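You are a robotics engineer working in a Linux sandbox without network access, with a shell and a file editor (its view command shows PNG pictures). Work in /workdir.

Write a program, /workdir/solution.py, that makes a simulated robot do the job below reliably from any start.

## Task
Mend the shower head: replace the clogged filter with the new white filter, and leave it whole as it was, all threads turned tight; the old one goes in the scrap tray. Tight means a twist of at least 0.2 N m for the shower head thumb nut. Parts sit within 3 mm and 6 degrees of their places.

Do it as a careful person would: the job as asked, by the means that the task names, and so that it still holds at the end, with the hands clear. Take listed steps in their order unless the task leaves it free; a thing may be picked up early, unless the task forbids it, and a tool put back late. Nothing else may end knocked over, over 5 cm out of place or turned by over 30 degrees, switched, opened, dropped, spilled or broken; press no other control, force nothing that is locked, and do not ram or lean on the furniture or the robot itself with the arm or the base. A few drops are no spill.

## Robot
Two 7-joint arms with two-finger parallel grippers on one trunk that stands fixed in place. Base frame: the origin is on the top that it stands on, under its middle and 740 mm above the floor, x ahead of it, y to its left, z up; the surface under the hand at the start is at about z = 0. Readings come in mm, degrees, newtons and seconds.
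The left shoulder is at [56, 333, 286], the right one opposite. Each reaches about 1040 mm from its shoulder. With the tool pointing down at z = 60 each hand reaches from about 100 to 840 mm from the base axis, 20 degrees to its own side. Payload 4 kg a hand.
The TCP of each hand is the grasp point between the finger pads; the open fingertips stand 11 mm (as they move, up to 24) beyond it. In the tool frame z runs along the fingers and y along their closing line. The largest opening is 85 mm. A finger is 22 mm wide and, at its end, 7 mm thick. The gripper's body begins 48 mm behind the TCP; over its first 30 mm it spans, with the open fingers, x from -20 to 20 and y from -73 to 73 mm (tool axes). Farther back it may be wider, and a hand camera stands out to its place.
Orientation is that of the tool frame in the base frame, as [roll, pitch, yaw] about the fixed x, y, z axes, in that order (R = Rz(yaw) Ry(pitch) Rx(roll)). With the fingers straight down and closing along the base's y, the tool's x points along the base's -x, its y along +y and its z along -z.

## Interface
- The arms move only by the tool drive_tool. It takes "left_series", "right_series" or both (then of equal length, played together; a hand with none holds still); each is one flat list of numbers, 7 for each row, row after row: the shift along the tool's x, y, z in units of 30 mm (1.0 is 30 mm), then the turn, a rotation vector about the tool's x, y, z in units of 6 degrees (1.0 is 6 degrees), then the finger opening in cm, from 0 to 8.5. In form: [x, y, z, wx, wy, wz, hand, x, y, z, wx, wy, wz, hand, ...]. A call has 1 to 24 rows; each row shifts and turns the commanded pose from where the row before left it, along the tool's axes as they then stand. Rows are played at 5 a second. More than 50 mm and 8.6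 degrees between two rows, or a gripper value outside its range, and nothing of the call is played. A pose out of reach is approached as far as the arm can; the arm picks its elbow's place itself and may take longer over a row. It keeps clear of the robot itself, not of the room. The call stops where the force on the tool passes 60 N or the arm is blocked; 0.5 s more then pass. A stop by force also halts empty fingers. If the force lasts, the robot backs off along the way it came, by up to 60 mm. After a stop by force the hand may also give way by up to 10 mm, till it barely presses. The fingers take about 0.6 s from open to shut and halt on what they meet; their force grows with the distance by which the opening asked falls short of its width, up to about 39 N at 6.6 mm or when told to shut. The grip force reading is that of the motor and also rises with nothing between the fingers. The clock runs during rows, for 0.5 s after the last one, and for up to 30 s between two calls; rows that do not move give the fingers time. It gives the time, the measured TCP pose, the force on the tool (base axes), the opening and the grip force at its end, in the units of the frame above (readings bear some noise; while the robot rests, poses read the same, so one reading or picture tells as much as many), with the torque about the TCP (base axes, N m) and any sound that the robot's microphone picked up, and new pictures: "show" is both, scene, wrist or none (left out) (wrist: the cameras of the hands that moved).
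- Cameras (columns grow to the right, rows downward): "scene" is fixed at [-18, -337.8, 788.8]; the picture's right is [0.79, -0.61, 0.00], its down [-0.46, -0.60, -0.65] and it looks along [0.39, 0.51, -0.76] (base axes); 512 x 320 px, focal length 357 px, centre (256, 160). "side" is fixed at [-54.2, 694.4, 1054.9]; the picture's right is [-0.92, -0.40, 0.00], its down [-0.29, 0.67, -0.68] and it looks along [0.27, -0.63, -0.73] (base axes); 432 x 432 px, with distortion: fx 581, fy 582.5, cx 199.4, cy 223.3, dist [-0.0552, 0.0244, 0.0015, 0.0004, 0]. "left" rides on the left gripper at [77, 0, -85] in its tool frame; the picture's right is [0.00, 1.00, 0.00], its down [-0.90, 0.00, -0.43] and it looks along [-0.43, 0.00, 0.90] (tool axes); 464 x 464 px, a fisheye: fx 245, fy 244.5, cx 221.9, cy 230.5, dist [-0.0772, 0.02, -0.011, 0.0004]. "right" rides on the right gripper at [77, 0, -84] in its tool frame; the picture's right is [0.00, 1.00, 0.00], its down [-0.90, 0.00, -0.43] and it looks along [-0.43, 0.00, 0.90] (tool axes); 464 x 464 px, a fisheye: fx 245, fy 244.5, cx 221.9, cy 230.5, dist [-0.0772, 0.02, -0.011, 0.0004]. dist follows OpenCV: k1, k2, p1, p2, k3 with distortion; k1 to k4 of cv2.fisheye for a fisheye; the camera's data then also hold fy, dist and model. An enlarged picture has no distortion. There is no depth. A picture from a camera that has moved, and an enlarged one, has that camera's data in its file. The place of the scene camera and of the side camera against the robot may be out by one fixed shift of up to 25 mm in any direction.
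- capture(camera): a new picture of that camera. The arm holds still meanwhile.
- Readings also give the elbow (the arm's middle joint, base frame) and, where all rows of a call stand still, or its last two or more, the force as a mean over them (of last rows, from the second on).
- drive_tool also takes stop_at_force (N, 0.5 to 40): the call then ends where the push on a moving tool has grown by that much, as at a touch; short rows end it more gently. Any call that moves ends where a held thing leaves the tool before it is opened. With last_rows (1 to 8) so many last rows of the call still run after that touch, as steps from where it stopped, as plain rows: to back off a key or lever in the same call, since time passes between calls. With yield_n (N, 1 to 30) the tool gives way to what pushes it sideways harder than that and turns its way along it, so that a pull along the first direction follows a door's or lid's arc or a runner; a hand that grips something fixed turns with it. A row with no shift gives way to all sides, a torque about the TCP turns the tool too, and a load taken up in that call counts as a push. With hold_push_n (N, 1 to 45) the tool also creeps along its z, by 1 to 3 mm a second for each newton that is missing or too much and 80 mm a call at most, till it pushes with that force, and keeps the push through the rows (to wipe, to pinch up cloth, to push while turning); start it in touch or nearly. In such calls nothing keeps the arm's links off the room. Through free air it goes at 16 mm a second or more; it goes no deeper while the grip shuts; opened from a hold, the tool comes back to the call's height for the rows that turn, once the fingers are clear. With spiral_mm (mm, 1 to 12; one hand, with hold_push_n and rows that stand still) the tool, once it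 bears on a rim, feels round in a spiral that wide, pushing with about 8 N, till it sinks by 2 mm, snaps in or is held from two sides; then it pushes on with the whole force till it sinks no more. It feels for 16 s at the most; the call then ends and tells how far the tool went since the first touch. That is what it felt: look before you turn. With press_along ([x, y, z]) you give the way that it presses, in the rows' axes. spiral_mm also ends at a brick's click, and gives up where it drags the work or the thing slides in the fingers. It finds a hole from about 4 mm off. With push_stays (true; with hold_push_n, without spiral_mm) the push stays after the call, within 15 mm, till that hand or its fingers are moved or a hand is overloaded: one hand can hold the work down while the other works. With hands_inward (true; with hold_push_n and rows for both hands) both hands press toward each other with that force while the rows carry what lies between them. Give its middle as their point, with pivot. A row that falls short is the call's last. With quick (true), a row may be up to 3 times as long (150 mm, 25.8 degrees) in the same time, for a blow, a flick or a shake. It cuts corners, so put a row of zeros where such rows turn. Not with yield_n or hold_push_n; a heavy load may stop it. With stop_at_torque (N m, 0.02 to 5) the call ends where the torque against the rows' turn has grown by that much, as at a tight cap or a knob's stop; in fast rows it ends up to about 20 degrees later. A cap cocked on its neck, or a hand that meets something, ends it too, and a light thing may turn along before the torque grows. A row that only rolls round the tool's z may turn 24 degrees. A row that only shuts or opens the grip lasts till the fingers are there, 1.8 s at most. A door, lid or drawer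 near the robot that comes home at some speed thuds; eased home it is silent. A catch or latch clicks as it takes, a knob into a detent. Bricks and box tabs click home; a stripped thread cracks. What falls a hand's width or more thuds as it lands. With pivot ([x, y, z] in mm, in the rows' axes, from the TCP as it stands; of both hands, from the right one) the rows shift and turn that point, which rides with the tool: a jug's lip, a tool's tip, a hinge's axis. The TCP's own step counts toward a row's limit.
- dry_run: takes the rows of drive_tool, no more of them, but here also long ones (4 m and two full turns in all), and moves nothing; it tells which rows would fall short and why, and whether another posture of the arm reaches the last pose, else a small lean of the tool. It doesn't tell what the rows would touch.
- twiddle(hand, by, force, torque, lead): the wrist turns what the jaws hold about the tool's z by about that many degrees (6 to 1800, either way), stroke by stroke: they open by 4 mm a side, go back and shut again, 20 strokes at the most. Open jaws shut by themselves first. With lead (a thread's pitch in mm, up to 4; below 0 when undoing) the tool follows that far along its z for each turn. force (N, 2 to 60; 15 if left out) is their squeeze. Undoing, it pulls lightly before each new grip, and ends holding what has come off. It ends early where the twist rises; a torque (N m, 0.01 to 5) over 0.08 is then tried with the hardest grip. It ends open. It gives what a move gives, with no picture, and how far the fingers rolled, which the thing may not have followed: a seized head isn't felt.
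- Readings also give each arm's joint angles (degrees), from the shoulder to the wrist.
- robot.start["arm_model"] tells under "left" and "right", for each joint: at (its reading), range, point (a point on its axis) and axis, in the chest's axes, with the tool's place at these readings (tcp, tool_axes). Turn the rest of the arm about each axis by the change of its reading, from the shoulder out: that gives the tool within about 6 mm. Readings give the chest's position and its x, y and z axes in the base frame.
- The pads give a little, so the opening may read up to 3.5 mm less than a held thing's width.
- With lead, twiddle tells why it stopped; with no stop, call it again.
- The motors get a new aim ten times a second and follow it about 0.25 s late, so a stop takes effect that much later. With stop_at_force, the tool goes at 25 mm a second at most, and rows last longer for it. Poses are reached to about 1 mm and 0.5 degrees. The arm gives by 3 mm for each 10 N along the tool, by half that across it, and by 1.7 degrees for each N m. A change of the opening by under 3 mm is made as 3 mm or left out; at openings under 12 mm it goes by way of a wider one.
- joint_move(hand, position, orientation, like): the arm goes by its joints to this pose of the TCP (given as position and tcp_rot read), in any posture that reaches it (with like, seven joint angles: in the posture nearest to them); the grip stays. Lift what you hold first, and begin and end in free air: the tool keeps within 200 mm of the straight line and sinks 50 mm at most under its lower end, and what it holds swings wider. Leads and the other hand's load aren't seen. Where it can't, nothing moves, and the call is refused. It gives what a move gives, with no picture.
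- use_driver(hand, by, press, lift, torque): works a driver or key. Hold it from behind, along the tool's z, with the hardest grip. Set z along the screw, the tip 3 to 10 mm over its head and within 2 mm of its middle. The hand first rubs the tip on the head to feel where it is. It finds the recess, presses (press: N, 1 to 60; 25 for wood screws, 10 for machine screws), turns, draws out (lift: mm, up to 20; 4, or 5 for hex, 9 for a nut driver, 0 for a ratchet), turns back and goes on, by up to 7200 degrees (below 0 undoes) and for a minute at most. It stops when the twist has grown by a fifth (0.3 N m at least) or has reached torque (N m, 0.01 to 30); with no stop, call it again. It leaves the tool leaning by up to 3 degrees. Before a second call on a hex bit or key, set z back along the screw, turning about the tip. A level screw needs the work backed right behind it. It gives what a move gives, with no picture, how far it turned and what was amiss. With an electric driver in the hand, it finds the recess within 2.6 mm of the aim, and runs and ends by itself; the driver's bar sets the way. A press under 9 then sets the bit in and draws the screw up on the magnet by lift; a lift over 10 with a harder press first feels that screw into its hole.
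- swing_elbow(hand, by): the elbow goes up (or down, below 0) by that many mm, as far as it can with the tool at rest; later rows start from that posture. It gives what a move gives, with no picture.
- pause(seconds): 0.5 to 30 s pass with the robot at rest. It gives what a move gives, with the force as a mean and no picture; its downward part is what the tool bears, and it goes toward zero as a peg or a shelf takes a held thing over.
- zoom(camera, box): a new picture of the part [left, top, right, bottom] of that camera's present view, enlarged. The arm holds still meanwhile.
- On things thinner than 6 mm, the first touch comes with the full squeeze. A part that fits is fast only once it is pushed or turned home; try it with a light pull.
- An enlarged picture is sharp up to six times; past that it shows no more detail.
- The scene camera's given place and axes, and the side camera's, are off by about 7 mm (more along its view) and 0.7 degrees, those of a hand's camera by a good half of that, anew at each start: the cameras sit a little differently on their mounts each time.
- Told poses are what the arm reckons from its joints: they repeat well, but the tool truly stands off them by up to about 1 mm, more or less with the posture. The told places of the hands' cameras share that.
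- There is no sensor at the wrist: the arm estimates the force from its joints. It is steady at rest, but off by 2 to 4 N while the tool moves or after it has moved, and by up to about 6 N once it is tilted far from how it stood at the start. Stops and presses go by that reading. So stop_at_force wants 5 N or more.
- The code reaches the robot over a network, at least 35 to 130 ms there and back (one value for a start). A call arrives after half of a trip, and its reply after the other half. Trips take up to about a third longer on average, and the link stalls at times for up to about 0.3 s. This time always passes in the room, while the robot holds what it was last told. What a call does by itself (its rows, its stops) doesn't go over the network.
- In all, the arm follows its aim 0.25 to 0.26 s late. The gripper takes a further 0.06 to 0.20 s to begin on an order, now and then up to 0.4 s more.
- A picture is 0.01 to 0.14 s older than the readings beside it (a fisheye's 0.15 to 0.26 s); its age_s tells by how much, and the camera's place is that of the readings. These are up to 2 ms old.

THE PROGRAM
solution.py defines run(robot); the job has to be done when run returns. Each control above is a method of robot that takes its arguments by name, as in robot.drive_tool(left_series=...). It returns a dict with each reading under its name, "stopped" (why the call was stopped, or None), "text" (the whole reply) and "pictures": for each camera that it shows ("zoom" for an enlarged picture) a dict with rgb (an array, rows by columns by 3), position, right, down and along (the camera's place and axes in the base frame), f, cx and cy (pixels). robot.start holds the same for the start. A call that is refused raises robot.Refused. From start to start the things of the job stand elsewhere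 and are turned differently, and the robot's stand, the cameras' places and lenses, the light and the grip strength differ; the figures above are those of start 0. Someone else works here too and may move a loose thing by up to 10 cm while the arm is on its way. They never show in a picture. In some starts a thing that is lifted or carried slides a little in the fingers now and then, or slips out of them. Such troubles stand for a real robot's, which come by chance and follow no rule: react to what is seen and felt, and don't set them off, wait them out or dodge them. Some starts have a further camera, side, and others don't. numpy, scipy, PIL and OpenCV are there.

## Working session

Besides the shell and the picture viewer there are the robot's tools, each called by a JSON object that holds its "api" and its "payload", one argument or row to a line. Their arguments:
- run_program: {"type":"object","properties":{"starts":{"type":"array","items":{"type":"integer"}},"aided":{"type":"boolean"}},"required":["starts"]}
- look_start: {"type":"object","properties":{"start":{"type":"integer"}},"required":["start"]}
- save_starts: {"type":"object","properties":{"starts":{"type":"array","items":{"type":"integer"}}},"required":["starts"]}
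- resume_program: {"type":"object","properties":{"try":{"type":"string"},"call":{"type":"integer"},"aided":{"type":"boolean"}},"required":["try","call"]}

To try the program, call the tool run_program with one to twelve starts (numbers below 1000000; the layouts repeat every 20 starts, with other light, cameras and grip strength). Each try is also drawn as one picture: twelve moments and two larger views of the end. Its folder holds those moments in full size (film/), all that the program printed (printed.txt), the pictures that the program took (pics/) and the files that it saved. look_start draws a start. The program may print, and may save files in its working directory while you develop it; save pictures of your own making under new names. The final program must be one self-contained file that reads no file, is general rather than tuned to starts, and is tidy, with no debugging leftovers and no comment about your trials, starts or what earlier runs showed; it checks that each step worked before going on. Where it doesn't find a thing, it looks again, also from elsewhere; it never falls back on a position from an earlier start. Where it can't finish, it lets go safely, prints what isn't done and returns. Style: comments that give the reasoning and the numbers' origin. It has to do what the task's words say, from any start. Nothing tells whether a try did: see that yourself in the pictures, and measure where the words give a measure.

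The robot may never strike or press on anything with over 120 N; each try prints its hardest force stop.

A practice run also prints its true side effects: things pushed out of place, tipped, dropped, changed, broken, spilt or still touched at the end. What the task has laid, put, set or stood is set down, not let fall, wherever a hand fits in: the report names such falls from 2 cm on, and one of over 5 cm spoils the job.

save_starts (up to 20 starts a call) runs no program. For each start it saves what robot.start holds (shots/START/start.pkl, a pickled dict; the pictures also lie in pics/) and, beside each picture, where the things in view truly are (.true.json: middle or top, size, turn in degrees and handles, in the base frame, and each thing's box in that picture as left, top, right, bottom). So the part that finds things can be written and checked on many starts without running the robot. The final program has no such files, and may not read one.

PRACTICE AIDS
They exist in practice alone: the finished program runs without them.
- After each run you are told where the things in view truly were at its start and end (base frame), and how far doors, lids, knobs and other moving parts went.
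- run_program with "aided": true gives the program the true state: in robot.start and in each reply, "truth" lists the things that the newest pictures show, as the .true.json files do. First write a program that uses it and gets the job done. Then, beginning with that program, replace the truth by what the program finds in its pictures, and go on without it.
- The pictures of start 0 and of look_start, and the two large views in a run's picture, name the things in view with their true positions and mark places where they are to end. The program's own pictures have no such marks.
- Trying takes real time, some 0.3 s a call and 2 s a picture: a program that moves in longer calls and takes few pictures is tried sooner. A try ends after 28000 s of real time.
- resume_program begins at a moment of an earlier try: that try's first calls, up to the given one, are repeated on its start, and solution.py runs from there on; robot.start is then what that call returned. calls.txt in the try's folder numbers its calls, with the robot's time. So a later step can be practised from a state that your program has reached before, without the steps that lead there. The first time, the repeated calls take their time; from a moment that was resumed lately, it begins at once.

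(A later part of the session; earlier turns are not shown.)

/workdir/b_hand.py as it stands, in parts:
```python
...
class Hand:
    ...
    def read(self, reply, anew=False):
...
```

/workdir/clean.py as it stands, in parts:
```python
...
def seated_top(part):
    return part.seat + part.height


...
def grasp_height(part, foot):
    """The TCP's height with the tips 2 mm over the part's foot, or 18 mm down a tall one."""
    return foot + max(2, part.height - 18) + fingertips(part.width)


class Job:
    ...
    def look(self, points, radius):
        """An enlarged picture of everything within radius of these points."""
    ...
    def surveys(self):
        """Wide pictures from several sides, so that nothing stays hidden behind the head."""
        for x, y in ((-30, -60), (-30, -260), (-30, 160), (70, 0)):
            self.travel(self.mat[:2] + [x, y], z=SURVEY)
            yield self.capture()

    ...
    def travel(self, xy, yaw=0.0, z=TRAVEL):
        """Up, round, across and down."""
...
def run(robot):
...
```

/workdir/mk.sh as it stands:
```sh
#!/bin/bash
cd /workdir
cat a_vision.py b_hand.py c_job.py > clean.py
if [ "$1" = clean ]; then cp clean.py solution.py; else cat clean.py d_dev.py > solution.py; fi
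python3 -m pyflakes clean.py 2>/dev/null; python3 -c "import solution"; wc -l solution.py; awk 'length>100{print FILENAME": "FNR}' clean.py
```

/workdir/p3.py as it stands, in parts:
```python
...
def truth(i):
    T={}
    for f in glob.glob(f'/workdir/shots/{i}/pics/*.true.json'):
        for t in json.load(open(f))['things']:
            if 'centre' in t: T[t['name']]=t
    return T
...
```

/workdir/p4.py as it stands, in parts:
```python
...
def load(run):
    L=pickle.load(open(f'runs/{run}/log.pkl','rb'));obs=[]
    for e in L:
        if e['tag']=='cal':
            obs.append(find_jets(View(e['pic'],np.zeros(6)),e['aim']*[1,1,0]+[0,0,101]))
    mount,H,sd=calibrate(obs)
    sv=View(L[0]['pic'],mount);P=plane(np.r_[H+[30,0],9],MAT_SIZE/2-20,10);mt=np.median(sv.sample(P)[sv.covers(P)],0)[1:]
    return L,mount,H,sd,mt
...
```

```bash
cd /workdir && ls -la *.py mk.sh && cat > mock.py <<'EOF'
"""Kinematic mock: checks row limits and the program's logic, with vision replaced by the model's truth."""
import sys,pickle,json,glob,numpy as np
from scipy.spatial.transform import Rotation as Rot
import clean as S
np.set_printoptions(suppress=True,precision=1)
class Refused(Exception): pass
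class R:
    Refused=Refused
    def __init__(s,i):
        s.start=pickle.load(open(f'shots/{i}/start.pkl','rb'));T={}
        for f in glob.glob(f'shots/{i}/pics/*.true.json'):
            for t in json.load(open(f))['things']:
                if 'centre' in t: T[t['name']]=np.array(t['centre'])
        s.H=T['shower head thumb nut'][:2];s.tray=T['scrap tray'][:2]
        s.top={p:np.r_[s.H,S.seated_top(p)] for p in S.PARTS};s.top[S.NEW]=T['white filter']+[0,0,6]
        s.p={k:np.array(s.start[k+'_position']) for k in('left','right')};s.at=dict(s.p)
        s.R={k:Rot.from_euler('xyz',s.start[k+'_tcp_rot'],degrees=True).as_matrix() for k in s.p}
        s.w=85.;s.held=None;s.t=0;s.n=0;s.pics=0;s.M=0
    def rep(s,stopped=None):
        d=dict(stopped=stopped,clock=s.t,text='')
        for k in s.p:
            d[k+'_position']=list(s.at[k].round(1));d[k+'_tcp_rot']=list(Rot.from_matrix(s.R[k]).as_euler('xyz',degrees=True).round(1))
            d[k+'_width']=s.held.width-.5 if s.held else s.w;d[k+'_moment']=[0,0,s.M if s.held else 0];d[k+'_contact_force']=[0,0,0];d[k+'_grip_force']=0
        return d
    def floor(s,part,xy):
        if np.linalg.norm(xy-s.H)<5: return s.nutfoot if part is S.NUT else part.seat
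        return 13 if np.linalg.norm(xy-s.tray)<30 else 9
    nutfoot=101.
    def drive_tool(s,left_series=None,right_series=None,**kw):
        k='left' if left_series else 'right';rows=np.reshape(left_series or right_series,(-1,7));assert 1<=len(rows)<=24;s.n+=1;s.t+=.6
        for r in rows:
            d,w=r[:3]*30,r[3:6]*6;s.t+=.2
            rollonly=np.hypot(*w[:2])<1e-3 and np.linalg.norm(d)<1.51
            assert np.linalg.norm(d)<=50 and np.linalg.norm(w)<=(24.0001 if rollonly else 8.6) and 0<=r[6]<=8.5,(d,w)
            s.p[k]=s.p[k]+s.R[k]@d;s.R[k]=s.R[k]@Rot.from_rotvec(w,degrees=True).as_matrix();s.at[k]=s.p[k].copy()
            if k=='right':continue
            if abs(s.w-r[6]*10)>1:s.t+=.6
            s.w=r[6]*10
            if s.held and s.w>s.held.width: s.held=None
            if not s.held:
                for p,t in s.top.items():
                    if np.linalg.norm(t[:2]-s.p[k][:2])<6 and abs(S.grasp_height(p,t[2]-p.height)-s.p[k][2])<4 and s.w<p.width: s.held=p;s.off=t-s.p[k]
            else:
                t=s.p[k]+s.off
                if s.held is S.NUT and np.linalg.norm(t[:2]-s.H)<5 and t[2]-14<110.5:
                    s.nutfoot=min(109,s.nutfoot-w[2]/360*1.25);s.M=0
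                    if s.nutfoot<101: s.nutfoot=101;s.M=.4
                    if s.nutfoot<109: t[2]=s.nutfoot+14
                t[2]=max(t[2],s.floor(s.held,t[:2])+s.held.height);s.top[s.held]=t;s.at[k]=t-s.off
        return s.rep()
    def joint_move(s,hand,position,orientation):
        s.p[hand]=np.array(position);s.at[hand]=s.p[hand];s.R[hand]=Rot.from_euler('xyz',orientation,degrees=True).as_matrix();s.t+=9;return s.rep()
    def twiddle(s,**kw): s.nutfoot=101;s.top[S.NUT][2]=115;s.held=None;s.w=36;s.t+=25;return s.rep('tight')
    def zoom(s,camera,box):
        assert 0<=box[0]<box[2]<=464 and 0<=box[1]<box[3]<=464,box;s.pics+=1
        return dict(pictures=dict(zoom=s.start['pictures']['left']))
    def capture(s,camera): s.pics+=1;return dict(pictures=s.start['pictures'])
def go(i):
    r=R(i)
    def see(job,part,tops,reach):
        tops=np.atleast_2d(tops);job.look(np.r_[tops,tops-[0,0,part.height]],part.width/2+reach+4)
        t=r.top[part];return np.r_[t,0,0] if np.linalg.norm(tops-t,axis=1).min()<reach+2 else None
    def find_head(job):
        next(job.surveys());job.head=r.H;job.mat_tint=np.zeros(2)
        for x,z,yaw in((-35,210,0),(0,160,90),(0,160,-150),(0,160,-60),(0,145,0)): job.travel(r.H+[x,0],yaw,z);job.look(np.r_[r.H,101],42)
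    S.Job.see=see;S.Job.find_head=find_head
    S.find_tray=lambda *a:(r.tray,180.);S.likely_places=lambda v,p,*a:[r.top[p]]
    S.search_rims=lambda v,rims,g,reach:np.atleast_2d(g)[0];S.fit_rims=lambda v,rims,t,firm=0:(np.r_[t,0,0],.9)
    old=S.Job.free_spot
    def fs(job,part): q=old(job,part);spots.append(q[:2]-r.H);return q
    spots=[];S.Job.free_spot=fs
    S.run(r);S.Job.free_spot=old
    print(i,r.H,'t %.0f calls %d pics %d'%(r.t,r.n,r.pics),spots,{p.name:t[2].round(1) for p,t in r.top.items()} if i==0 else '')
for i in (0,1,5,9,19,3): go(i)
EOF
./mk.sh >/dev/null; python3 mock.py
```

```text
-rw-r--r-- 1 agent agent 16194 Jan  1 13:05 a_vision.py
-rw-r--r-- 1 agent agent  4742 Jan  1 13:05 b_hand.py
-rw-r--r-- 1 agent agent  2016 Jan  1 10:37 c1.py
-rw-r--r-- 1 agent agent 22994 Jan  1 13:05 c_job.py
-rw-r--r-- 1 agent agent 43930 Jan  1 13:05 clean.py
-rw-r--r-- 1 agent agent  3242 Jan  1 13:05 d_dev.py
-rw-r--r-- 1 agent agent  3192 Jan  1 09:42 lib0.py
-rw-r--r-- 1 agent agent  3960 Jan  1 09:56 lib1.py
-rw-r--r-- 1 agent agent   762 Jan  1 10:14 lm.py
-rwxr-xr-x 1 agent agent   306 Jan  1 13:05 mk.sh
-rw-r--r-- 1 agent agent   541 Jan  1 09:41 mont.py
-rw-r--r-- 1 agent agent   686 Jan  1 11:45 p0.py
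-rw-r--r-- 1 agent agent  1671 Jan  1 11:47 p1.py
-rw-r--r-- 1 agent agent  3263 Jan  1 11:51 p2.py
-rw-r--r-- 1 agent agent  1201 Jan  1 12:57 p3.py
-rw-r--r-- 1 agent agent  2210 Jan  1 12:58 p4.py
-rw-r--r-- 1 agent agent   852 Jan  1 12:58 p5.py
-rw-r--r-- 1 agent agent  1078 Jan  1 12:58 p6.py
-rw-r--r-- 1 agent agent  1028 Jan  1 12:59 p7.py
-rw-r--r-- 1 agent agent 47172 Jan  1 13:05 solution.py
-rw-r--r-- 1 agent agent  1197 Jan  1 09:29 t1.py
-rw-r--r-- 1 agent agent  1039 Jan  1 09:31 t2.py
-rw-r--r-- 1 agent agent  1015 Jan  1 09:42 t3.py
-rw-r--r-- 1 agent agent  1748 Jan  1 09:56 t4.py
-rw-r--r-- 1 agent agent  5336 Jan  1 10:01 t5.py
-rw-r--r-- 1 agent agent   837 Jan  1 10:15 t6.py
-rw-r--r-- 1 agent agent  1696 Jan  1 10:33 t7.py
-rw-r--r-- 1 agent agent  3045 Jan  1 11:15 t8.py
-rw-r--r-- 1 agent agent  1989 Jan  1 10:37 v0.py
-rw-r--r-- 1 agent agent  3612 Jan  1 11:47 v1.py
-rw-r--r-- 1 agent agent  4837 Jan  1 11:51 v2.py
Trying the thumb nut again: it does not get tight
Trying the thumb nut again: it does not get tight
Trying the thumb nut again: it does not get tight
Trying the thumb nut again: it does not get tight
Trying the thumb nut again: it does not get tight
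Stopped: it does not get tight
Not done: screw the thumb nut tight; check the head and the tray
0 [330. 110.] t 2836 calls 1065 pics 144 [array([ 60., 120.]), array([110.,  50.]), array([ 70., 200.]), array([110., -50.])] {'clogged filter': np.float64(25.0), 'white filter': np.float64(73.0), 'flow limiter': np.float64(84.0), 'swirl wheel': np.float64(95.0), 'spray face': np.float64(101.0), 'thumb nut': np.float64(115.0)}
Trying the thumb nut again: it does not get tight
Trying the thumb nut again: it does not get tight
Trying the thumb nut again: it does not get tight
Trying the thumb nut again: it does not get tight
Trying the thumb nut again: it does not get tight
Stopped: it does not get tight
Not done: screw the thumb nut tight; check the head and the tray
1 [330. 210.] t 2840 calls 1065 pics 144 [array([ 75., 110.]), array([115.,  40.]), array([ 65., 190.]), array([ 35., 270.])] 
Trying the thumb nut again: it does not get tight
Trying the thumb nut again: it does not get tight
Trying the thumb nut again: it does not get tight
Trying the thumb nut again: it does not get tight
Trying the thumb nut again: it does not get tight
Stopped: it does not get tight
Not done: screw the thumb nut tight; check the head and the tray
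5 [280. 160.] t 2836 calls 1065 pics 144 [array([110., 100.]), array([120., 190.]), array([120.,  20.]), array([100., -70.])] 
Trying the thumb nut again: it does not get tight
Trying the thumb nut again: it does not get tight
Trying the thumb nut again: it does not get tight
Trying the thumb nut again: it does not get tight
Trying the thumb nut again: it does not get tight
Stopped: it does not get tight
Not done: screw the thumb nut tight; check the head and the tray
9 [280. 110.] t 2835 calls 1065 pics 144 [array([90., 90.]), array([120., 170.]), array([120.,  10.]), array([ 90., -80.])] 
Trying the thumb nut again: it does not get tight
Trying the thumb nut again: it does not get tight
Trying the thumb nut again: it does not get tight
Trying the thumb nut again: it does not get tight
Trying the thumb nut again: it does not get tight
Stopped: it does not get tight
Not done: screw the thumb nut tight; check the head and the tray
19 [330. 260.] t 2838 calls 1065 pics 144 [array([ 70., 115.]), array([110.,  45.]), array([ 50., 195.]), array([130., 225.])] 
Trying the thumb nut again: it does not get tight
Trying the thumb nut again: it does not get tight
Trying the thumb nut again: it does not get tight
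Trying the thumb nut again: it does not get tight
Trying the thumb nut again: it does not get tight
Stopped: it does not get tight
Not done: screw the thumb nut tight; check the head and the tray
3 [330. 160.] t 2836 calls 1065 pics 144 [array([ 65., 125.]), array([105.,  55.]), array([ 65., 205.]), array([115., -45.])] 
```

```bash
cd /workdir && sed -i 's|s.nutfoot=min(109,s.nutfoot-w\[2\]/360\*1.25);s.M=0|s.nutfoot=min(109,s.nutfoot-w[2]/360*1.25);s.M=s.M*(abs(w[2])<.01)|' mock.py && python3 mock.py | cut -c1-150 && ./mk.sh
```

```text
Done: the white filter is in, the nut is tight and the clogged filter is in the tray.
0 [330. 110.] t 556 calls 291 pics 78 [array([ 60., 120.]), array([110.,  50.]), array([ 70., 200.]), array([110., -50.])] {'clogged filter': np.float
Done: the white filter is in, the nut is tight and the clogged filter is in the tray.
1 [330. 210.] t 559 calls 291 pics 78 [array([ 75., 110.]), array([115.,  40.]), array([ 65., 190.]), array([ 35., 270.])] 
Done: the white filter is in, the nut is tight and the clogged filter is in the tray.
5 [280. 160.] t 555 calls 291 pics 78 [array([110., 100.]), array([120., 190.]), array([120.,  20.]), array([100., -70.])] 
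Done: the white filter is in, the nut is tight and the clogged filter is in the tray.
9 [280. 110.] t 555 calls 291 pics 78 [array([90., 90.]), array([120., 170.]), array([120.,  10.]), array([ 90., -80.])] 
Done: the white filter is in, the nut is tight and the clogged filter is in the tray.
19 [330. 260.] t 558 calls 291 pics 78 [array([ 70., 115.]), array([110.,  45.]), array([ 50., 195.]), array([130., 225.])] 
Done: the white filter is in, the nut is tight and the clogged filter is in the tray.
3 [330. 160.] t 556 calls 291 pics 78 [array([ 65., 125.]), array([105.,  55.]), array([ 65., 205.]), array([115., -45.])] 
983 solution.py
clean.py: 215
clean.py: 567
clean.py: 895
```

{"api": "run_program", "payload": {
  "starts": [0,1,5,9,19,3],
  "aided": true
}}

```text
start 0: the program ran to its end; ended at 1676 s after 873 calls; force stops 0; side effects: none; picture: runs/010_start0/film.png
truly, at the start (base frame, mm): white filter middle [459.0, -40.0, 15.0], turned -8.0 degrees; spray face middle [330.0, 110.0, 81.0], turned -90.0 degrees; shower head thumb nut middle [330.0, 110.0, 108.0], turned -90.0 degrees; scrap tray top [310.0, -170.0, 13.0], turned -90.0 degrees; scrap tray middle [310.0, -170.0, 20.0], turned -90.0 degrees; shower head leaflet middle [637.0, 110.0, 133.0], turned -90.0 degrees; shower head body middle [330.0, 110.0, 61.0], turned -90.0 degrees; shower head parts board middle [360.0, 110.0, 13.0], turned -90.0 degrees
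truly, at the end (base frame, mm): white filter middle [331.0, 110.0, 67.0], turned -4.0 degrees; swirl wheel middle [331.0, 110.0, 90.0], turned -88.0 degrees; spray face middle [331.0, 110.0, 81.0], turned -86.0 degrees; shower head thumb nut middle [330.0, 110.0, 115.0], turned -7.0 degrees; clogged filter middle [310.0, -172.0, 19.0], turned -88.0 degrees; scrap tray top [310.0, -170.0, 13.0], turned -90.0 degrees; shower head body middle [330.0, 110.0, 61.0], turned -88.0 degrees; shower head parts board middle [360.0, 110.0, 13.0], turned -90.0 degrees; shower head leaflet middle [637.0, 110.0, 133.0], turned -90.0 degrees; scrap tray middle [310.0, -170.0, 20.0], turned -90.0 degrees
ut the tool's z of: [360.0, -10.0]"]
  #863 t1654 unscrew>take_nut at [330.4, 109.4, 134.4] aim [330.9 109.6 134.8] yaw -149 w 36.0 g 0 F [-0.5, 1.3, -1.3] Mz 0.05  ["left joints allow a turn about the tool's z of: [140.0, -250.0]"]
  #864 t1655 take_nut>shut_on at [330.5, 109.4, 134.5] aim [330.9 109.6 134.8] yaw -149 w 25.2 g 38 F [-0.4, 1.3, -1.1] Mz 0.04  ["left joints allow a turn about the tool's z of: [140.0, -250.0]"]
  #865 t1660 draw_off>unscrew at [330.6, 109.3, 135.6] aim [330.9 109.6 135.6] yaw 90 w 25.2 g 38 F [-0.6, -0.5, -0.9] Mz 0.02  ["left joints allow a turn about the tool's z of: [360.0, -10.0]"]
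  #866 t1665 unscrew>take_nut at [330.5, 109.5, 134.5] aim [330.9 109.6 134.9] yaw -150 w 36.0 g 0 F [2.1, 0.8, 0.3] Mz -0.01  ["left joints allow a turn about the tool's z of: [140.0, -250.0]"]
  #867 t1666 take_nut>shut_on at [330.5, 109.5, 134.5] aim [330.9 109.6 134.9] yaw -149 w 26.8 g 38 F [2.0, 0.8, 0.5] Mz -0.01  ["left joints allow a turn about the tool's z of: [140.0, -250.0]"]
  #868 t1671 draw_off>unscrew at [330.6, 109.6, 135.6] aim [330.9 109.6 135.7] yaw 90 w 26.8 g 38 F [0.8, 0.4, -0.9] Mz -0.03  ["left joints allow a turn about the tool's z of: [360.0, -10.0]"]
  #869 t1672 draw_off>unscrew at [330.3, 109.3, 141.4] aim [330.9 109.6 141.7] yaw 90 w 26.8 g 38 F [0.5, 0.1, -1.5] Mz -0.20  ["left joints allow a turn about the tool's z of: [360.0, -10.0]"]
      truth: white filter [331.0, 109.0] z[61.0, 73.0] tilt0 | swirl wheel [330.0, 110.0] z[84.0, 95.0] tilt0 | spray face [330.0, 110.0] z[61.0, 101.0] tilt0 | thumb nut [331.0, 109.0] z[115.0, 130.0] tilt1 | clogged filter [310.0, -172.0] z[13.0, 25.0] tilt0 | body [330.0, 109.0] z[9.0, 112.0] tilt0 | scrap tray [310.0, -170.0] z[9.0, 31.0] tilt0
    fit[146] spray face [331.5  109.56 100.35   0.49   0.41] sup 0.53
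  #871 t1674 draw_off>unscrew at [330.5, 109.4, 134.7] aim [330.9 109.6 134.7] yaw 90 w 26.8 g 38 F [-1.5, 1.2, 1.6] Mz 0.10  ["left joints allow a turn about the tool's z of: [360.0, -10.0]"]
Stopped: the head comes up with it
  #872 t1675 let_go>release at [330.7, 109.3, 134.6] aim [330.9 109.6 134.7] yaw 90 w 39.6 g 0 F [-0.3, 1.0, 0.7] Mz 0.05  ["left joints allow a turn about the tool's z of: [360.0, -10.0]"]
  #873 t1676 let_go>release at [330.2, 108.8, 169.8] aim [330.9 109.6 170. ] yaw 90 w 39.6 g 0 F [-0.6, -0.1, -0.4] Mz 0.06  ["left joints allow a turn about the tool's z of: [360.0, -20.0]"]
Not done: screw the thumb nut tight; check the head and the tray

start 1: the program ran to its end; ended at 355 s after 173 calls; force stops 0; side effects: none; picture: runs/010_start1/film.png
truly, at the start (base frame, mm): white filter middle [433.0, -13.0, 15.0], turned 17.0 degrees; spray face middle [330.0, 210.0, 81.0], turned -90.0 degrees; shower head thumb nut middle [330.0, 210.0, 108.0], turned -90.0 degrees; scrap tray top [310.0, -70.0, 13.0], turned -90.0 degrees; shower head leaflet middle [645.0, 253.0, 133.0], turned -89.0 degrees; shower head body middle [330.0, 210.0, 61.0], turned -90.0 degrees; scrap tray middle [310.0, -70.0, 20.0], turned -90.0 degrees; shower head parts board middle [360.0, 210.0, 13.0], turned -90.0 degrees
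truly, at the end (base frame, mm): white filter middle [433.0, -13.0, 15.0], turned 17.0 degrees; spray face middle [330.0, 210.0, 81.0], turned -98.0 degrees; shower head thumb nut middle [349.0, 262.0, 16.0], turned -40.0 degrees; scrap tray top [310.0, -70.0, 13.0], turned -90.0 degrees; shower head body middle [330.0, 210.0, 61.0], turned -90.0 degrees; shower head parts board middle [360.0, 210.0, 13.0], turned -90.0 degrees; scrap tray middle [310.0, -70.0, 20.0], turned -90.0 degrees; shower head leaflet middle [645.0, 253.0, 133.0], turned -89.0 degrees
] sup 0.94
  #163 t334 bring>fetch at [330.4, 210.8, 164.3] aim [329.7 209.7 164.4] yaw -0 w 45.5 g 0 F [-1.2, -0.5, 0.1] Mz -0.02  ["left joints allow a turn about the tool's z of: [200.0, -240.0]"]
  #164 t336 bring>fetch at [330.6, 209.9, 134.3] aim [329.7 209.7 134.4] yaw -0 w 45.5 g 0 F [-1.9, -0.6, 1.3] Mz -0.06  ["left joints allow a turn about the tool's z of: [290.0, -240.0]"]
  #165 t337 fetch>settle at [329.8, 209.4, 134.4] aim [328.8 209.5 134.5] yaw -0 w 45.5 g 0 F [-2.1, -0.8, 1.3] Mz -0.19  ["left joints allow a turn about the tool's z of: [290.0, -240.0]"]
  #166 t339 fetch>shut_on at [329.8, 209.4, 134.4] aim [328.8 209.5 134.5] yaw -0 w 26.7 g 41 F [-2.0, -0.3, 1.3] Mz -0.20  ["left joints allow a turn about the tool's z of: [290.0, -240.0]"]
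  #167 t342 unscrew>take_nut at [330.7, 209.7, 134.3] aim [329.7 209.5 134.4] yaw -150 w 36.3 g 0 F [-2.3, -0.4, 1.0] Mz -0.17  ["left joints allow a turn about the tool's z of: [140.0, -360.0]"]
  #168 t344 take_nut>shut_on at [330.8, 209.7, 134.4] aim [329.7 209.5 134.4] yaw -150 w 26.7 g 41 F [-2.5, -0.3, 1.2] Mz -0.15  ["left joints allow a turn about the tool's z of: [140.0, -360.0]"]
  #169 t347 draw_off>unscrew at [331.0, 209.4, 136.3] aim [329.7 209.5 135.2] yaw 90 w 26.4 g 39 F [-1.8, 0.4, 2.9] Mz -0.11  ["left joints allow a turn about the tool's z of: [360.0, -150.0]"]
  #170 t351 unscrew>take_nut at [330.8, 209.6, 134.8] aim [329.7 209.5 134.9] yaw -150 w 36.0 g 0 F [-2.0, -0.6, -1.8] Mz 0.05  ["left joints allow a turn about the tool's z of: [140.0, -360.0]", 'heard: thud']
  #171 t352 take_nut>shut_on at [330.8, 209.6, 134.8] aim [329.7 209.5 134.9] yaw -150 w 18.2 g 0 F [-2.0, -0.5, -1.7] Mz 0.05  ["left joints allow a turn about the tool's z of: [140.0, -360.0]"]
Stopped: the fingers did not close on it
  #172 t353 let_go>release at [330.8, 209.6, 134.7] aim [329.7 209.5 134.9] yaw -150 w 39.3 g 0 F [-2.1, -0.7, -1.8] Mz 0.05  ["left joints allow a turn about the tool's z of: [140.0, -360.0]"]
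  #173 t354 let_go>release at [330.7, 209.9, 170.0] aim [329.7 209.5 170. ] yaw -150 w 39.3 g 0 F [-2.4, -0.8, 0.1] Mz -0.19  ["left joints allow a turn about the tool's z of: [140.0, -300.0]"]
Not done: take off the thumb nut; take off the spray face; take off the swirl wheel; take off the flow limiter; lay the clogged filter in the scrap tray; put on the white filter; put on the flow limiter; put on the swirl wheel; put on the spray face; screw the thumb nut tight; check the head and the tray

start 5: the program ran to its end; ended at 382 s after 235 calls; force stops 0; side effects: none; picture: runs/010_start5/film.png
truly, at the start (base frame, mm): white filter middle [343.0, -36.0, 15.0], turned -126.0 degrees; spray face middle [280.0, 160.0, 81.0], turned -90.0 degrees; shower head thumb nut middle [280.0, 160.0, 108.0], turned -90.0 degrees; scrap tray top [260.0, -120.0, 13.0], turned -90.0 degrees; scrap tray middle [260.0, -120.0, 20.0], turned -90.0 degrees; shower head body middle [280.0, 160.0, 61.0], turned -90.0 degrees; shower head leaflet middle [589.0, 123.0, 133.0], turned -90.0 degrees; shower head parts board middle [310.0, 160.0, 13.0], turned -90.0 degrees
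truly, at the end (base frame, mm): white filter middle [343.0, -36.0, 15.0], turned -126.0 degrees; swirl wheel middle [281.0, 160.0, 90.0], turned -93.0 degrees; spray face middle [281.0, 160.0, 81.0], turned -92.0 degrees; shower head thumb nut middle [388.0, 259.0, 16.0], turned -83.0 degrees; scrap tray top [260.0, -120.0, 13.0], turned -90.0 degrees; shower head body middle [280.0, 160.0, 61.0], turned -90.0 degrees; shower head parts board middle [310.0, 160.0, 13.0], turned -90.0 degrees; shower head leaflet middle [589.0, 123.0, 133.0], turned -90.0 degrees; scrap tray middle [260.0, -120.0, 20.0], turned -90.0 degrees
it[79] thumb nut [281.32 157.44 122.98  -0.22   1.  ] sup 0.23
  #224 t370 surveys>travel at [279.3, 319.9, 330.5] aim [280. 320. 330.] yaw 0 w 39.6 g 0 F [-0.2, -0.7, 0.9] Mz -0.14  ["left joints allow a turn about the tool's z of: [270.0, -170.0]"]
  #226 t373 locate>travel at [279.2, 159.2, 169.7] aim [280.1 159.5 170. ] yaw 0 w 39.6 g 0 F [0.2, -0.6, 1.4] Mz -0.07  ["left joints allow a turn about the tool's z of: [210.0, -230.0]"]
    fit[81] thumb nut [278.06 157.94 126.42  -2.85   0.86] sup 0.16
  #228 t376 surveys>travel at [379.9, 159.8, 329.0] aim [380. 160. 330.] yaw 0 w 39.6 g 0 F [-0.5, -0.8, 1.5] Mz 0.03  ["left joints allow a turn about the tool's z of: [200.0, -210.0]"]
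  #230 t378 locate>travel at [392.8, 257.9, 169.8] aim [394. 258. 170.] yaw 0 w 39.6 g 0 F [-0.9, -0.9, 1.6] Mz -0.02  ["left joints allow a turn about the tool's z of: [180.0, -240.0]"]
      truth: white filter [343.0, -36.0] z[9.0, 21.0] tilt0 | spray face [281.0, 160.0] z[61.0, 101.0] tilt0 | thumb nut [388.0, 259.0] z[9.0, 23.0] tilt0 | body [280.0, 160.0] z[9.0, 112.0] tilt0 | scrap tray [260.0, -120.0] z[9.0, 31.0] tilt0
    fit[83] thumb nut [388.16 258.34  23.85   0.2    0.25] sup 0.89
    colour fails thumb nut
  #232 t380 locate>travel at [279.6, 159.4, 170.1] aim [280.1 159.5 170. ] yaw 0 w 39.6 g 0 F [0.0, -1.2, 0.5] Mz -0.08  ["left joints allow a turn about the tool's z of: [210.0, -230.0]"]
      truth: white filter [343.0, -36.0] z[9.0, 21.0] tilt0 | swirl wheel [281.0, 160.0] z[84.0, 95.0] tilt0 | spray face [281.0, 160.0] z[61.0, 101.0] tilt0 | thumb nut [388.0, 259.0] z[9.0, 23.0] tilt0 | body [280.0, 160.0] z[9.0, 112.0] tilt0 | scrap tray [260.0, -120.0] z[9.0, 31.0] tilt0
    fit[84] thumb nut [282.22 157.54 125.52   3.17  -0.71] sup 0.18
Stopped: the thumb nut is not to be seen
  #234 t381 let_go>release at [279.5, 159.4, 170.0] aim [280.1 159.5 170. ] yaw 0 w 39.6 g 0 F [0.0, -1.2, 0.4] Mz -0.08  ["left joints allow a turn about the tool's z of: [210.0, -230.0]"]
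  #235 t382 let_go>release at [279.5, 159.4, 170.0] aim [280.1 159.5 170. ] yaw 0 w 39.6 g 0 F [0.0, -1.1, 0.6] Mz -0.07  ["left joints allow a turn about the tool's z of: [210.0, -230.0]"]
Not done: take off the thumb nut; take off the spray face; take off the swirl wheel; take off the flow limiter; lay the clogged filter in the scrap tray; put on the white filter; put on the flow limiter; put on the swirl wheel; put on the spray face; screw the thumb nut tight; check the head and the tray

start 9: the program ran to its end; ended at 385 s after 222 calls; force stops 0; side effects: none; picture: runs/010_start9/film.png
truly, at the start (base frame, mm): white filter middle [399.0, -68.0, 15.0], turned -29.0 degrees; spray face middle [280.0, 110.0, 81.0], turned -90.0 degrees; shower head thumb nut middle [280.0, 110.0, 108.0], turned -90.0 degrees; scrap tray top [260.0, -170.0, 13.0], turned -90.0 degrees; shower head body middle [280.0, 110.0, 61.0], turned -90.0 degrees; shower head leaflet middle [593.0, 62.0, 133.0], turned -90.0 degrees; scrap tray middle [260.0, -170.0, 20.0], turned -90.0 degrees; shower head parts board middle [310.0, 110.0, 13.0], turned -90.0 degrees
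truly, at the end (base frame, mm): white filter middle [399.0, -68.0, 15.0], turned -29.0 degrees; swirl wheel middle [280.0, 110.0, 90.0], turned -90.0 degrees; spray face middle [280.0, 110.0, 81.0], turned -89.0 degrees; shower head thumb nut middle [371.0, 198.0, 16.0], turned 7.0 degrees; scrap tray top [260.0, -170.0, 13.0], turned -90.0 degrees; shower head body middle [280.0, 110.0, 61.0], turned -87.0 degrees; shower head parts board middle [310.0, 110.0, 13.0], turned -90.0 degrees; shower head leaflet middle [593.0, 62.0, 133.0], turned -90.0 degrees; scrap tray middle [260.0, -170.0, 20.0], turned -90.0 degrees
t0
    fit[56] thumb nut [279.9  110.31 122.3   -3.4    3.1 ] sup 0.20
  #211 t372 surveys>travel at [280.4, 270.5, 329.4] aim [280. 270. 330.] yaw 0 w 38.9 g 0 F [-0.1, -1.5, 1.4] Mz -0.09  ["left joints allow a turn about the tool's z of: [280.0, -160.0]"]
  #213 t375 locate>travel at [279.5, 110.0, 170.0] aim [279.4 110.  170. ] yaw 0 w 38.9 g 0 F [1.6, 0.1, 1.6] Mz -0.08  ["left joints allow a turn about the tool's z of: [220.0, -220.0]"]
    fit[58] thumb nut [279.8  108.46 120.86  -1.7   -3.51] sup 0.12
  #215 t378 surveys>travel at [380.4, 110.1, 329.7] aim [380. 110. 330.] yaw 0 w 38.9 g 0 F [-1.3, 0.5, 1.5] Mz -0.10  ["left joints allow a turn about the tool's z of: [210.0, -200.0]"]
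  #217 t380 locate>travel at [373.8, 196.0, 169.6] aim [374. 196. 170.] yaw 0 w 38.9 g 0 F [0.0, 0.6, 1.1] Mz -0.14  ["left joints allow a turn about the tool's z of: [200.0, -230.0]"]
      truth: white filter [399.0, -68.0] z[9.0, 21.0] tilt0 | spray face [280.0, 110.0] z[61.0, 101.0] tilt0 | thumb nut [371.0, 198.0] z[9.0, 23.0] tilt0 | body [280.0, 110.0] z[9.0, 112.0] tilt0 | scrap tray [260.0, -170.0] z[9.0, 31.0] tilt0
    fit[60] thumb nut [370.38 197.91  23.45   0.13   0.43] sup 0.91
    colour fails thumb nut
  #219 t382 locate>travel at [279.4, 110.5, 169.6] aim [279.4 110.  170. ] yaw 0 w 38.9 g 0 F [1.7, 0.5, 0.6] Mz 0.00  ["left joints allow a turn about the tool's z of: [220.0, -220.0]"]
      truth: white filter [399.0, -68.0] z[9.0, 21.0] tilt0 | swirl wheel [280.0, 110.0] z[84.0, 95.0] tilt0 | spray face [280.0, 110.0] z[61.0, 101.0] tilt0 | thumb nut [371.0, 198.0] z[9.0, 23.0] tilt0 | body [280.0, 110.0] z[9.0, 112.0] tilt0 | scrap tray [260.0, -170.0] z[9.0, 31.0] tilt0
    fit[61] thumb nut [279.09 108.44 119.64  -3.55  -1.88] sup 0.10
Stopped: the thumb nut is not to be seen
  #221 t384 let_go>release at [279.8, 110.7, 169.6] aim [279.4 110.  170. ] yaw 0 w 38.9 g 0 F [1.6, 0.8, 0.7] Mz 0.00  ["left joints allow a turn about the tool's z of: [220.0, -220.0]"]
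  #222 t385 let_go>release at [279.8, 110.7, 169.7] aim [279.4 110.  170. ] yaw 0 w 38.9 g 0 F [1.6, 0.9, 0.8] Mz -0.01  ["left joints allow a turn about the tool's z of: [220.0, -220.0]"]
Not done: take off the thumb nut; take off the spray face; take off the swirl wheel; take off the flow limiter; lay the clogged filter in the scrap tray; put on the white filter; put on the flow limiter; put on the swirl wheel; put on the spray face; screw the thumb nut tight; check the head and the tray

start 19: the program ran to its end; ended at 403 s after 187 calls; force stops 0; side effects: none; picture: runs/010_start19/film.png
truly, at the start (base frame, mm): white filter middle [320.0, 68.0, 15.0], turned 65.0 degrees; spray face middle [330.0, 260.0, 81.0], turned -90.0 degrees; shower head thumb nut middle [330.0, 260.0, 108.0], turned -90.0 degrees; scrap tray top [310.0, -20.0, 13.0], turned -90.0 degrees; scrap tray middle [310.0, -20.0, 20.0], turned -90.0 degrees; shower head body middle [330.0, 260.0, 61.0], turned -90.0 degrees; shower head parts board middle [360.0, 260.0, 13.0], turned -90.0 degrees; shower head leaflet middle [637.0, 260.0, 133.0], turned -90.0 degrees
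truly, at the end (base frame, mm): white filter middle [320.0, 68.0, 15.0], turned 65.0 degrees; spray face middle [330.0, 261.0, 81.0], turned -83.0 degrees; shower head thumb nut middle [330.0, 260.0, 115.0], turned -83.0 degrees; scrap tray top [310.0, -20.0, 13.0], turned -90.0 degrees; shower head body middle [330.0, 260.0, 61.0], turned -89.0 degrees; shower head parts board middle [360.0, 260.0, 13.0], turned -90.0 degrees; shower head leaflet middle [637.0, 260.0, 133.0], turned -90.0 degrees; scrap tray middle [310.0, -20.0, 20.0], turned -90.0 degrees
-1.3, -1.8, 2.0] Mz 0.11  ["left joints allow a turn about the tool's z of: [130.0, -360.0]"]
  #178 t385 take_nut>shut_on at [330.4, 260.1, 134.7] aim [330.3 259.3 134.9] yaw -150 w 26.6 g 44 F [-1.4, -1.7, 2.4] Mz 0.12  ["left joints allow a turn about the tool's z of: [130.0, -360.0]"]
  #179 t389 draw_off>unscrew at [330.2, 259.8, 135.4] aim [330.3 259.3 135.7] yaw 90 w 26.6 g 45 F [-1.2, -1.6, 1.3] Mz -0.03  ["left joints allow a turn about the tool's z of: [270.0, -160.0]"]
  #180 t393 unscrew>take_nut at [330.5, 259.5, 135.2] aim [330.3 259.3 134.9] yaw -150 w 36.4 g 0 F [-1.2, -0.3, 1.6] Mz 0.02  ["left joints allow a turn about the tool's z of: [130.0, -360.0]"]
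  #181 t394 take_nut>shut_on at [330.5, 259.5, 135.2] aim [330.3 259.3 134.9] yaw -150 w 26.6 g 36 F [-1.3, -0.2, 1.9] Mz 0.02  ["left joints allow a turn about the tool's z of: [130.0, -360.0]"]
  #182 t398 draw_off>unscrew at [330.2, 259.3, 135.4] aim [330.3 259.3 135.7] yaw 90 w 26.6 g 36 F [-1.9, -0.6, 0.7] Mz 0.01  ["left joints allow a turn about the tool's z of: [270.0, -160.0]"]
  #183 t399 draw_off>unscrew at [330.6, 260.2, 141.4] aim [330.3 259.3 141.7] yaw 90 w 26.6 g 36 F [-1.6, -1.7, -1.1] Mz -0.14  ["left joints allow a turn about the tool's z of: [270.0, -160.0]"]
      truth: white filter [320.0, 68.0] z[9.0, 21.0] tilt0 | spray face [330.0, 259.0] z[61.0, 101.0] tilt0 | thumb nut [331.0, 260.0] z[115.0, 129.0] tilt0 | body [330.0, 260.0] z[9.0, 112.0] tilt0 | scrap tray [310.0, -20.0] z[9.0, 31.0] tilt0
    fit[22] spray face [329.72 257.91  99.91   0.98   0.2 ] sup 0.54
  #185 t401 draw_off>unscrew at [330.4, 260.3, 135.2] aim [330.3 259.3 134.7] yaw 90 w 26.6 g 35 F [-2.2, -1.6, 3.0] Mz 0.03  ["left joints allow a turn about the tool's z of: [270.0, -160.0]"]
Stopped: the head comes up with it
  #186 t402 let_go>release at [330.4, 260.3, 135.1] aim [330.3 259.3 134.7] yaw 90 w 39.6 g 0 F [-1.5, -1.7, 1.8] Mz 0.03  ["left joints allow a turn about the tool's z of: [270.0, -160.0]"]
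  #187 t403 let_go>release at [329.8, 259.8, 169.9] aim [330.3 259.3 170. ] yaw 90 w 39.6 g 0 F [-0.6, -1.4, -0.4] Mz -0.20  ["left joints allow a turn about the tool's z of: [270.0, -160.0]"]
Not done: take off the thumb nut; take off the spray face; take off the swirl wheel; take off the flow limiter; lay the clogged filter in the scrap tray; put on the white filter; put on the flow limiter; put on the swirl wheel; put on the spray face; screw the thumb nut tight; check the head and the tray

start 3: the program ran to its end; ended at 1683 s after 864 calls; force stops 0; side effects: none; picture: runs/010_start3/film.png
truly, at the start (base frame, mm): white filter middle [347.0, -28.0, 15.0], turned 96.0 degrees; spray face middle [330.0, 160.0, 81.0], turned -90.0 degrees; shower head thumb nut middle [330.0, 160.0, 108.0], turned -90.0 degrees; scrap tray top [310.0, -120.0, 13.0], turned -90.0 degrees; scrap tray middle [310.0, -120.0, 20.0], turned -90.0 degrees; shower head body middle [330.0, 160.0, 61.0], turned -90.0 degrees; shower head parts board middle [360.0, 160.0, 13.0], turned -90.0 degrees; shower head leaflet middle [637.0, 160.0, 133.0], turned -90.0 degrees
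truly, at the end (base frame, mm): white filter middle [330.0, 159.0, 67.0], turned 94.0 degrees; spray face middle [330.0, 160.0, 81.0], turned -94.0 degrees; shower head thumb nut middle [329.0, 159.0, 108.0], turned 112.0 degrees; clogged filter middle [310.0, -120.0, 19.0], turned -87.0 degrees; scrap tray top [310.0, -120.0, 13.0], turned -90.0 degrees; shower head body middle [329.0, 159.0, 61.0], turned -89.0 degrees; shower head parts board middle [359.0, 160.0, 13.0], turned -90.0 degrees; shower head leaflet middle [637.0, 160.0, 133.0], turned -90.0 degrees; scrap tray middle [310.0, -120.0, 20.0], turned -90.0 degrees
ints allow a turn about the tool's z of: [360.0, -30.0]"]
  #854 t1661 unscrew>take_nut at [329.8, 159.9, 133.7] aim [330.4 160.5 134.4] yaw -150 w 36.4 g 0 F [0.9, -1.6, -0.1] Mz 0.05  ["left joints allow a turn about the tool's z of: [140.0, -270.0]"]
  #855 t1662 take_nut>shut_on at [329.8, 159.9, 133.7] aim [330.4 160.5 134.4] yaw -150 w 26.9 g 36 F [1.6, -1.1, 1.4] Mz 0.20  ["left joints allow a turn about the tool's z of: [140.0, -270.0]"]
  #856 t1667 draw_off>unscrew at [329.3, 160.1, 134.0] aim [330.4 160.5 135.2] yaw 90 w 24.8 g 25 F [2.5, 0.0, -0.2] Mz -0.11  ["left joints allow a turn about the tool's z of: [360.0, -30.0]"]
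  #857 t1672 unscrew>take_nut at [329.6, 159.8, 133.9] aim [330.4 160.5 134.9] yaw -150 w 36.4 g 0 F [-0.3, -0.8, 0.1] Mz 0.25  ["left joints allow a turn about the tool's z of: [140.0, -270.0]"]
  #858 t1673 take_nut>shut_on at [329.6, 159.9, 134.0] aim [330.4 160.5 134.9] yaw -150 w 26.9 g 36 F [-0.1, -0.7, 0.3] Mz 0.25  ["left joints allow a turn about the tool's z of: [140.0, -270.0]"]
  #859 t1678 draw_off>unscrew at [329.3, 160.3, 134.3] aim [330.4 160.5 135.7] yaw 90 w 24.8 g 24 F [1.8, -0.2, -0.6] Mz 0.14  ["left joints allow a turn about the tool's z of: [360.0, -30.0]"]
  #860 t1679 draw_off>unscrew at [329.6, 160.1, 139.8] aim [330.4 160.5 141.7] yaw 90 w 24.8 g 24 F [0.5, 0.3, -2.4] Mz -0.08  ["left joints allow a turn about the tool's z of: [360.0, -30.0]"]
      truth: white filter [330.0, 159.0] z[67.0, 79.0] tilt0 | spray face [330.0, 160.0] z[67.0, 107.0] tilt0 | thumb nut [329.0, 159.0] z[107.0, 121.0] tilt0 | clogged filter [310.0, -120.0] z[13.0, 25.0] tilt0 | body [329.0, 159.0] z[15.0, 118.0] tilt0 | scrap tray [310.0, -120.0] z[9.0, 31.0] tilt0
    fit[155] spray face [330.28 159.63 105.61  -0.07   0.16] sup 0.57
    colour fails spray face
  #862 t1681 draw_off>unscrew at [329.5, 159.7, 134.4] aim [330.4 160.5 134.7] yaw 90 w 24.8 g 24 F [1.5, -0.9, 3.7] Mz 0.23  ["left joints allow a turn about the tool's z of: [360.0, -30.0]"]
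Stopped: the head comes up with it
  #863 t1682 let_go>release at [329.5, 159.7, 134.3] aim [330.4 160.5 134.7] yaw 90 w 39.3 g 0 F [2.2, -0.8, 2.6] Mz 0.23  ["left joints allow a turn about the tool's z of: [360.0, -30.0]"]
  #864 t1683 let_go>release at [329.4, 160.0, 169.4] aim [330.4 160.5 170. ] yaw 90 w 39.3 g 0 F [1.7, -2.5, -0.1] Mz 0.00  ["left joints allow a turn about the tool's z of: [360.0, -40.0]"]
Not done: screw the thumb nut tight; check the head and the tray
```

```bash
cd /workdir; cat > lg.py <<'EOF'
import sys,re,os
d=f'runs/{sys.argv[1]}';f=d+'/log.txt' if os.path.exists(d+'/log.txt') else d+'/printed.txt'
lines=open(f).read().split('\n');a,b=(int(sys.argv[2]),int(sys.argv[3])) if len(sys.argv)>3 else (0,10**9)
pat=sys.argv[4] if len(sys.argv)>4 else (sys.argv[2] if len(sys.argv)==3 else '')
n=0;prev={}
for l in lines:
    m=re.match(r'\s*#(\d+)',l)
    if m:n=int(m[1])
    l=re.sub(r'\["left joints allow[^"]*"(, )?','[',l).replace('[]','')
    if 'truth:' in l:
        items={re.sub(r' \[.*','',x.strip()):x.strip() for x in l.split('truth:')[1].split('|')}
        ch=[v for k,v in items.items() if prev.get(k)!=v];prev.update(items)
        if not ch: continue
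        l='      T: '+' | '.join(ch).replace('.0','')
    if a<=n<=b and re.search(pat,l): print(re.sub(' +',' ',l)[:230])
EOF
for s in 0 1 3 5 9 19; do echo "--- $s"; python3 lg.py 010_start$s '=====|Trying|Stopped|STOP|heard|cal |colour' | uniq -c | cut -c1-200 | head -34; done
```

```text
--- 0
      1 ===== find the head, the tray and the white filter call 0
      1  cal 6 [24, 24, 24, 24, 22, 21] (array([ 4.09, -3.24, -1.84, -0.11, -0.2 , -0.29]), array([330.88, 109.63]), np.float64(0.13156733997175474))
      1 ===== take off the thumb nut call 25
      1 Trying the thumb nut again: the head comes up with it
      1 ===== take off the spray face call 98
      1 ===== take off the swirl wheel call 119
      1 ===== take off the flow limiter call 141
      1 ===== lay the clogged filter in the scrap tray call 163
      1 ===== put on the white filter call 204
      1 ===== put on the flow limiter call 251
      1 ===== put on the swirl wheel call 287
      1 ===== put on the spray face call 325
      1 ===== screw the thumb nut tight call 365
      1  #422 t636 fasten>tighten at [330.7, 110.8, 125.2] aim [330.9 109.6 127.4] yaw -129 w 37.9 g 0 F [0.3, 0.2, -0.5] Mz 0.01 STOP the twist at the wrist rose to the torque asked for ['fingers rol
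      1  #437 t672 fasten>tighten at [330.9, 110.1, 127.3] aim [330.9 109.6 127.4] yaw 3 w 40.0 g 0 F [-1.2, 1.5, -1.0] Mz -0.02 STOP the twist at the wrist rose to the torque asked for ['fingers roll
      1  #452 t706 fasten>tighten at [330.4, 110.2, 127.4] aim [330.9 109.6 127.4] yaw 1 w 40.0 g 0 F [-0.6, 0.1, -1.6] Mz 0.10 STOP the twist at the wrist rose to the torque asked for ['fingers rolle
      1  #467 t740 fasten>tighten at [331.6, 109.8, 127.2] aim [330.9 109.6 127.4] yaw 0 w 40.0 g 0 F [-0.3, 0.6, 1.4] Mz 0.10 STOP the twist at the wrist rose to the torque asked for ['fingers rolled
      5  colour fails spray face
      1 Trying the thumb nut again: the spray face is not to be seen
      1  #624 t1071 fasten>tighten at [330.7, 110.1, 125.0] aim [330.9 109.6 127.4] yaw -129 w 39.6 g 0 F [1.6, 0.7, -1.0] Mz 0.02 STOP the twist at the wrist rose to the torque asked for ['fingers ro
      3  colour fails spray face
      1 Trying the thumb nut again: the hand did not get there
      1  colour fails spray face
      1 Trying the thumb nut again: the hand did not get there
      2 Trying the thumb nut again: the head comes up with it
      1 Stopped: the head comes up with it
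--- 1
      1 ===== find the head, the tray and the white filter call 0
      1  cal 6 [19, 24, 24, 24, 24, 23] (array([-1.24, 3.3 , -2.76, 0.33, 0.08, 0.01]), array([329.75, 209.49]), np.float64(0.23206367992945776))
      1 ===== take off the thumb nut call 27
      5 Trying the thumb nut again: the head comes up with it
      1  #170 t351 unscrew>take_nut at [330.8, 209.6, 134.8] aim [329.7 209.5 134.9] yaw -150 w 36.0 g 0 F [-2.0, -0.6, -1.8] Mz 0.05 ['heard: thud']
      1 Stopped: the fingers did not close on it
--- 3
      1 ===== find the head, the tray and the white filter call 0
      1  cal 6 [24, 24, 23, 22, 24, 21] (array([ 4.04, -3.16, -0.43, 0.33, -0.09, 0. ]), array([330.36, 160.45]), np.float64(0.1516925796053644))
      1 ===== take off the thumb nut call 25
      1 ===== take off the spray face call 82
      1 ===== take off the swirl wheel call 102
      1 ===== take off the flow limiter call 121
      1 ===== lay the clogged filter in the scrap tray call 140
      1 ===== put on the white filter call 178
      1 Trying the white filter again: the fingers did not close on it
      1 ===== put on the flow limiter call 240
      1 ===== put on the swirl wheel call 275
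      1 ===== put on the spray face call 307
      1 ===== screw the thumb nut tight call 348
      1  #404 t622 fasten>tighten at [330.3, 161.0, 125.3] aim [330.4 160.5 127.4] yaw -101 w 40.0 g 0 F [4.0, -3.6, 1.5] Mz 0.03 STOP the twist at the wrist rose to the torque asked for ['fingers rol
      5  colour fails spray face
      1 Trying the thumb nut again: the spray face is not to be seen
      1 Trying the thumb nut again: the head comes up with it
      1  colour fails spray face
      1 Trying the thumb nut again: the head comes up with it
      2  colour fails thumb nut
      1  #611 t1015 bring>fasten at [331.0, 160.2, 128.9] aim [330.4 160.5 128.3] yaw -150 w 26.9 g 40 F [2.3, -3.0, 0.6] Mz 0.14 STOP stopped in row 11 (left hand): the torque grew by the amount aske
      1  #619 t1074 fasten>tighten at [329.1, 160.0, 125.6] aim [330.4 160.5 127.4] yaw -126 w 38.1 g 0 F [1.8, -2.6, 0.8] Mz 0.04 STOP the twist at the wrist rose to the torque asked for ['fingers ro
      1  #634 t1110 fasten>tighten at [330.8, 160.2, 127.9] aim [330.4 160.5 127.4] yaw 7 w 40.0 g 0 F [2.5, -2.1, 1.3] Mz 0.10 STOP the twist at the wrist rose to the torque asked for ['fingers rolle
      1  #649 t1145 fasten>tighten at [329.6, 159.8, 127.8] aim [330.4 160.5 127.4] yaw 6 w 40.0 g 0 F [3.6, -1.9, -0.5] Mz 0.07 STOP the twist at the wrist rose to the torque asked for ['fingers roll
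      1  #664 t1179 fasten>tighten at [330.6, 160.5, 127.0] aim [330.4 160.5 127.4] yaw -2 w 40.0 g 0 F [2.5, -3.5, 1.4] Mz 0.05 STOP the twist at the wrist rose to the torque asked for ['fingers roll
      3  colour fails spray face
      1 Trying the thumb nut again: the hand did not get there
      1  #798 t1508 fasten>tighten at [329.7, 160.2, 125.4] aim [330.4 160.5 127.4] yaw -149 w 38.1 g 0 F [2.5, -2.4, 2.0] Mz 0.18 STOP the twist at the wrist rose to the torque asked for ['fingers ro
      1  colour fails spray face
      1 Trying the thumb nut again: the hand did not get there
      1  colour fails spray face
      1 Stopped: the head comes up with it
--- 5
      1 ===== find the head, the tray and the white filter call 0
      1  cal 6 [24, 24, 24, 24, 24, 21] (array([-2.6 , 1.49, 0.54, 0.03, 0.12, -0.04]), array([280.06, 159.52]), np.float64(0.1554574605931871))
      1 ===== take off the thumb nut call 25
      4  colour fails thumb nut
      1 Trying the thumb nut again: the thumb nut is not to be seen
      4  colour fails thumb nut
      1 Trying the thumb nut again: the thumb nut is not to be seen
      4  colour fails thumb nut
      1 Trying the thumb nut again: the thumb nut is not to be seen
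      4  colour fails thumb nut
      1 Trying the thumb nut again: the thumb nut is not to be seen
      4  colour fails thumb nut
      1 Trying the thumb nut again: the thumb nut is not to be seen
      4  colour fails thumb nut
      1 Stopped: the thumb nut is not to be seen
--- 9
      1 ===== find the head, the tray and the white filter call 0
      1  cal 6 [24, 24, 24, 23, 23, 21] (array([-0.52, -2.63, 5.88, -0.18, 0.26, -0.22]), array([279.37, 109.97]), np.float64(0.1356946762055519))
      1 ===== take off the thumb nut call 25
      2 Trying the thumb nut again: the head comes up with it
      3  colour fails thumb nut
      1 Trying the thumb nut again: the thumb nut is not to be seen
      3  colour fails thumb nut
      1 Trying the thumb nut again: the thumb nut is not to be seen
      3  colour fails thumb nut
      1 Trying the thumb nut again: the thumb nut is not to be seen
      4  colour fails thumb nut
      1 Stopped: the thumb nut is not to be seen
--- 19
      1 ===== find the head, the tray and the white filter call 0
      1  cal 6 [20, 24, 24, 24, 24, 24] (array([-2.5 , 2.3 , -8.63, -0.17, -0. , -0.4 ]), array([330.32, 259.25]), np.float64(0.2583662856169406))
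      1 ===== take off the thumb nut call 27
      5 Trying the thumb nut again: the head comes up with it
      1 Stopped: the head comes up with it
```

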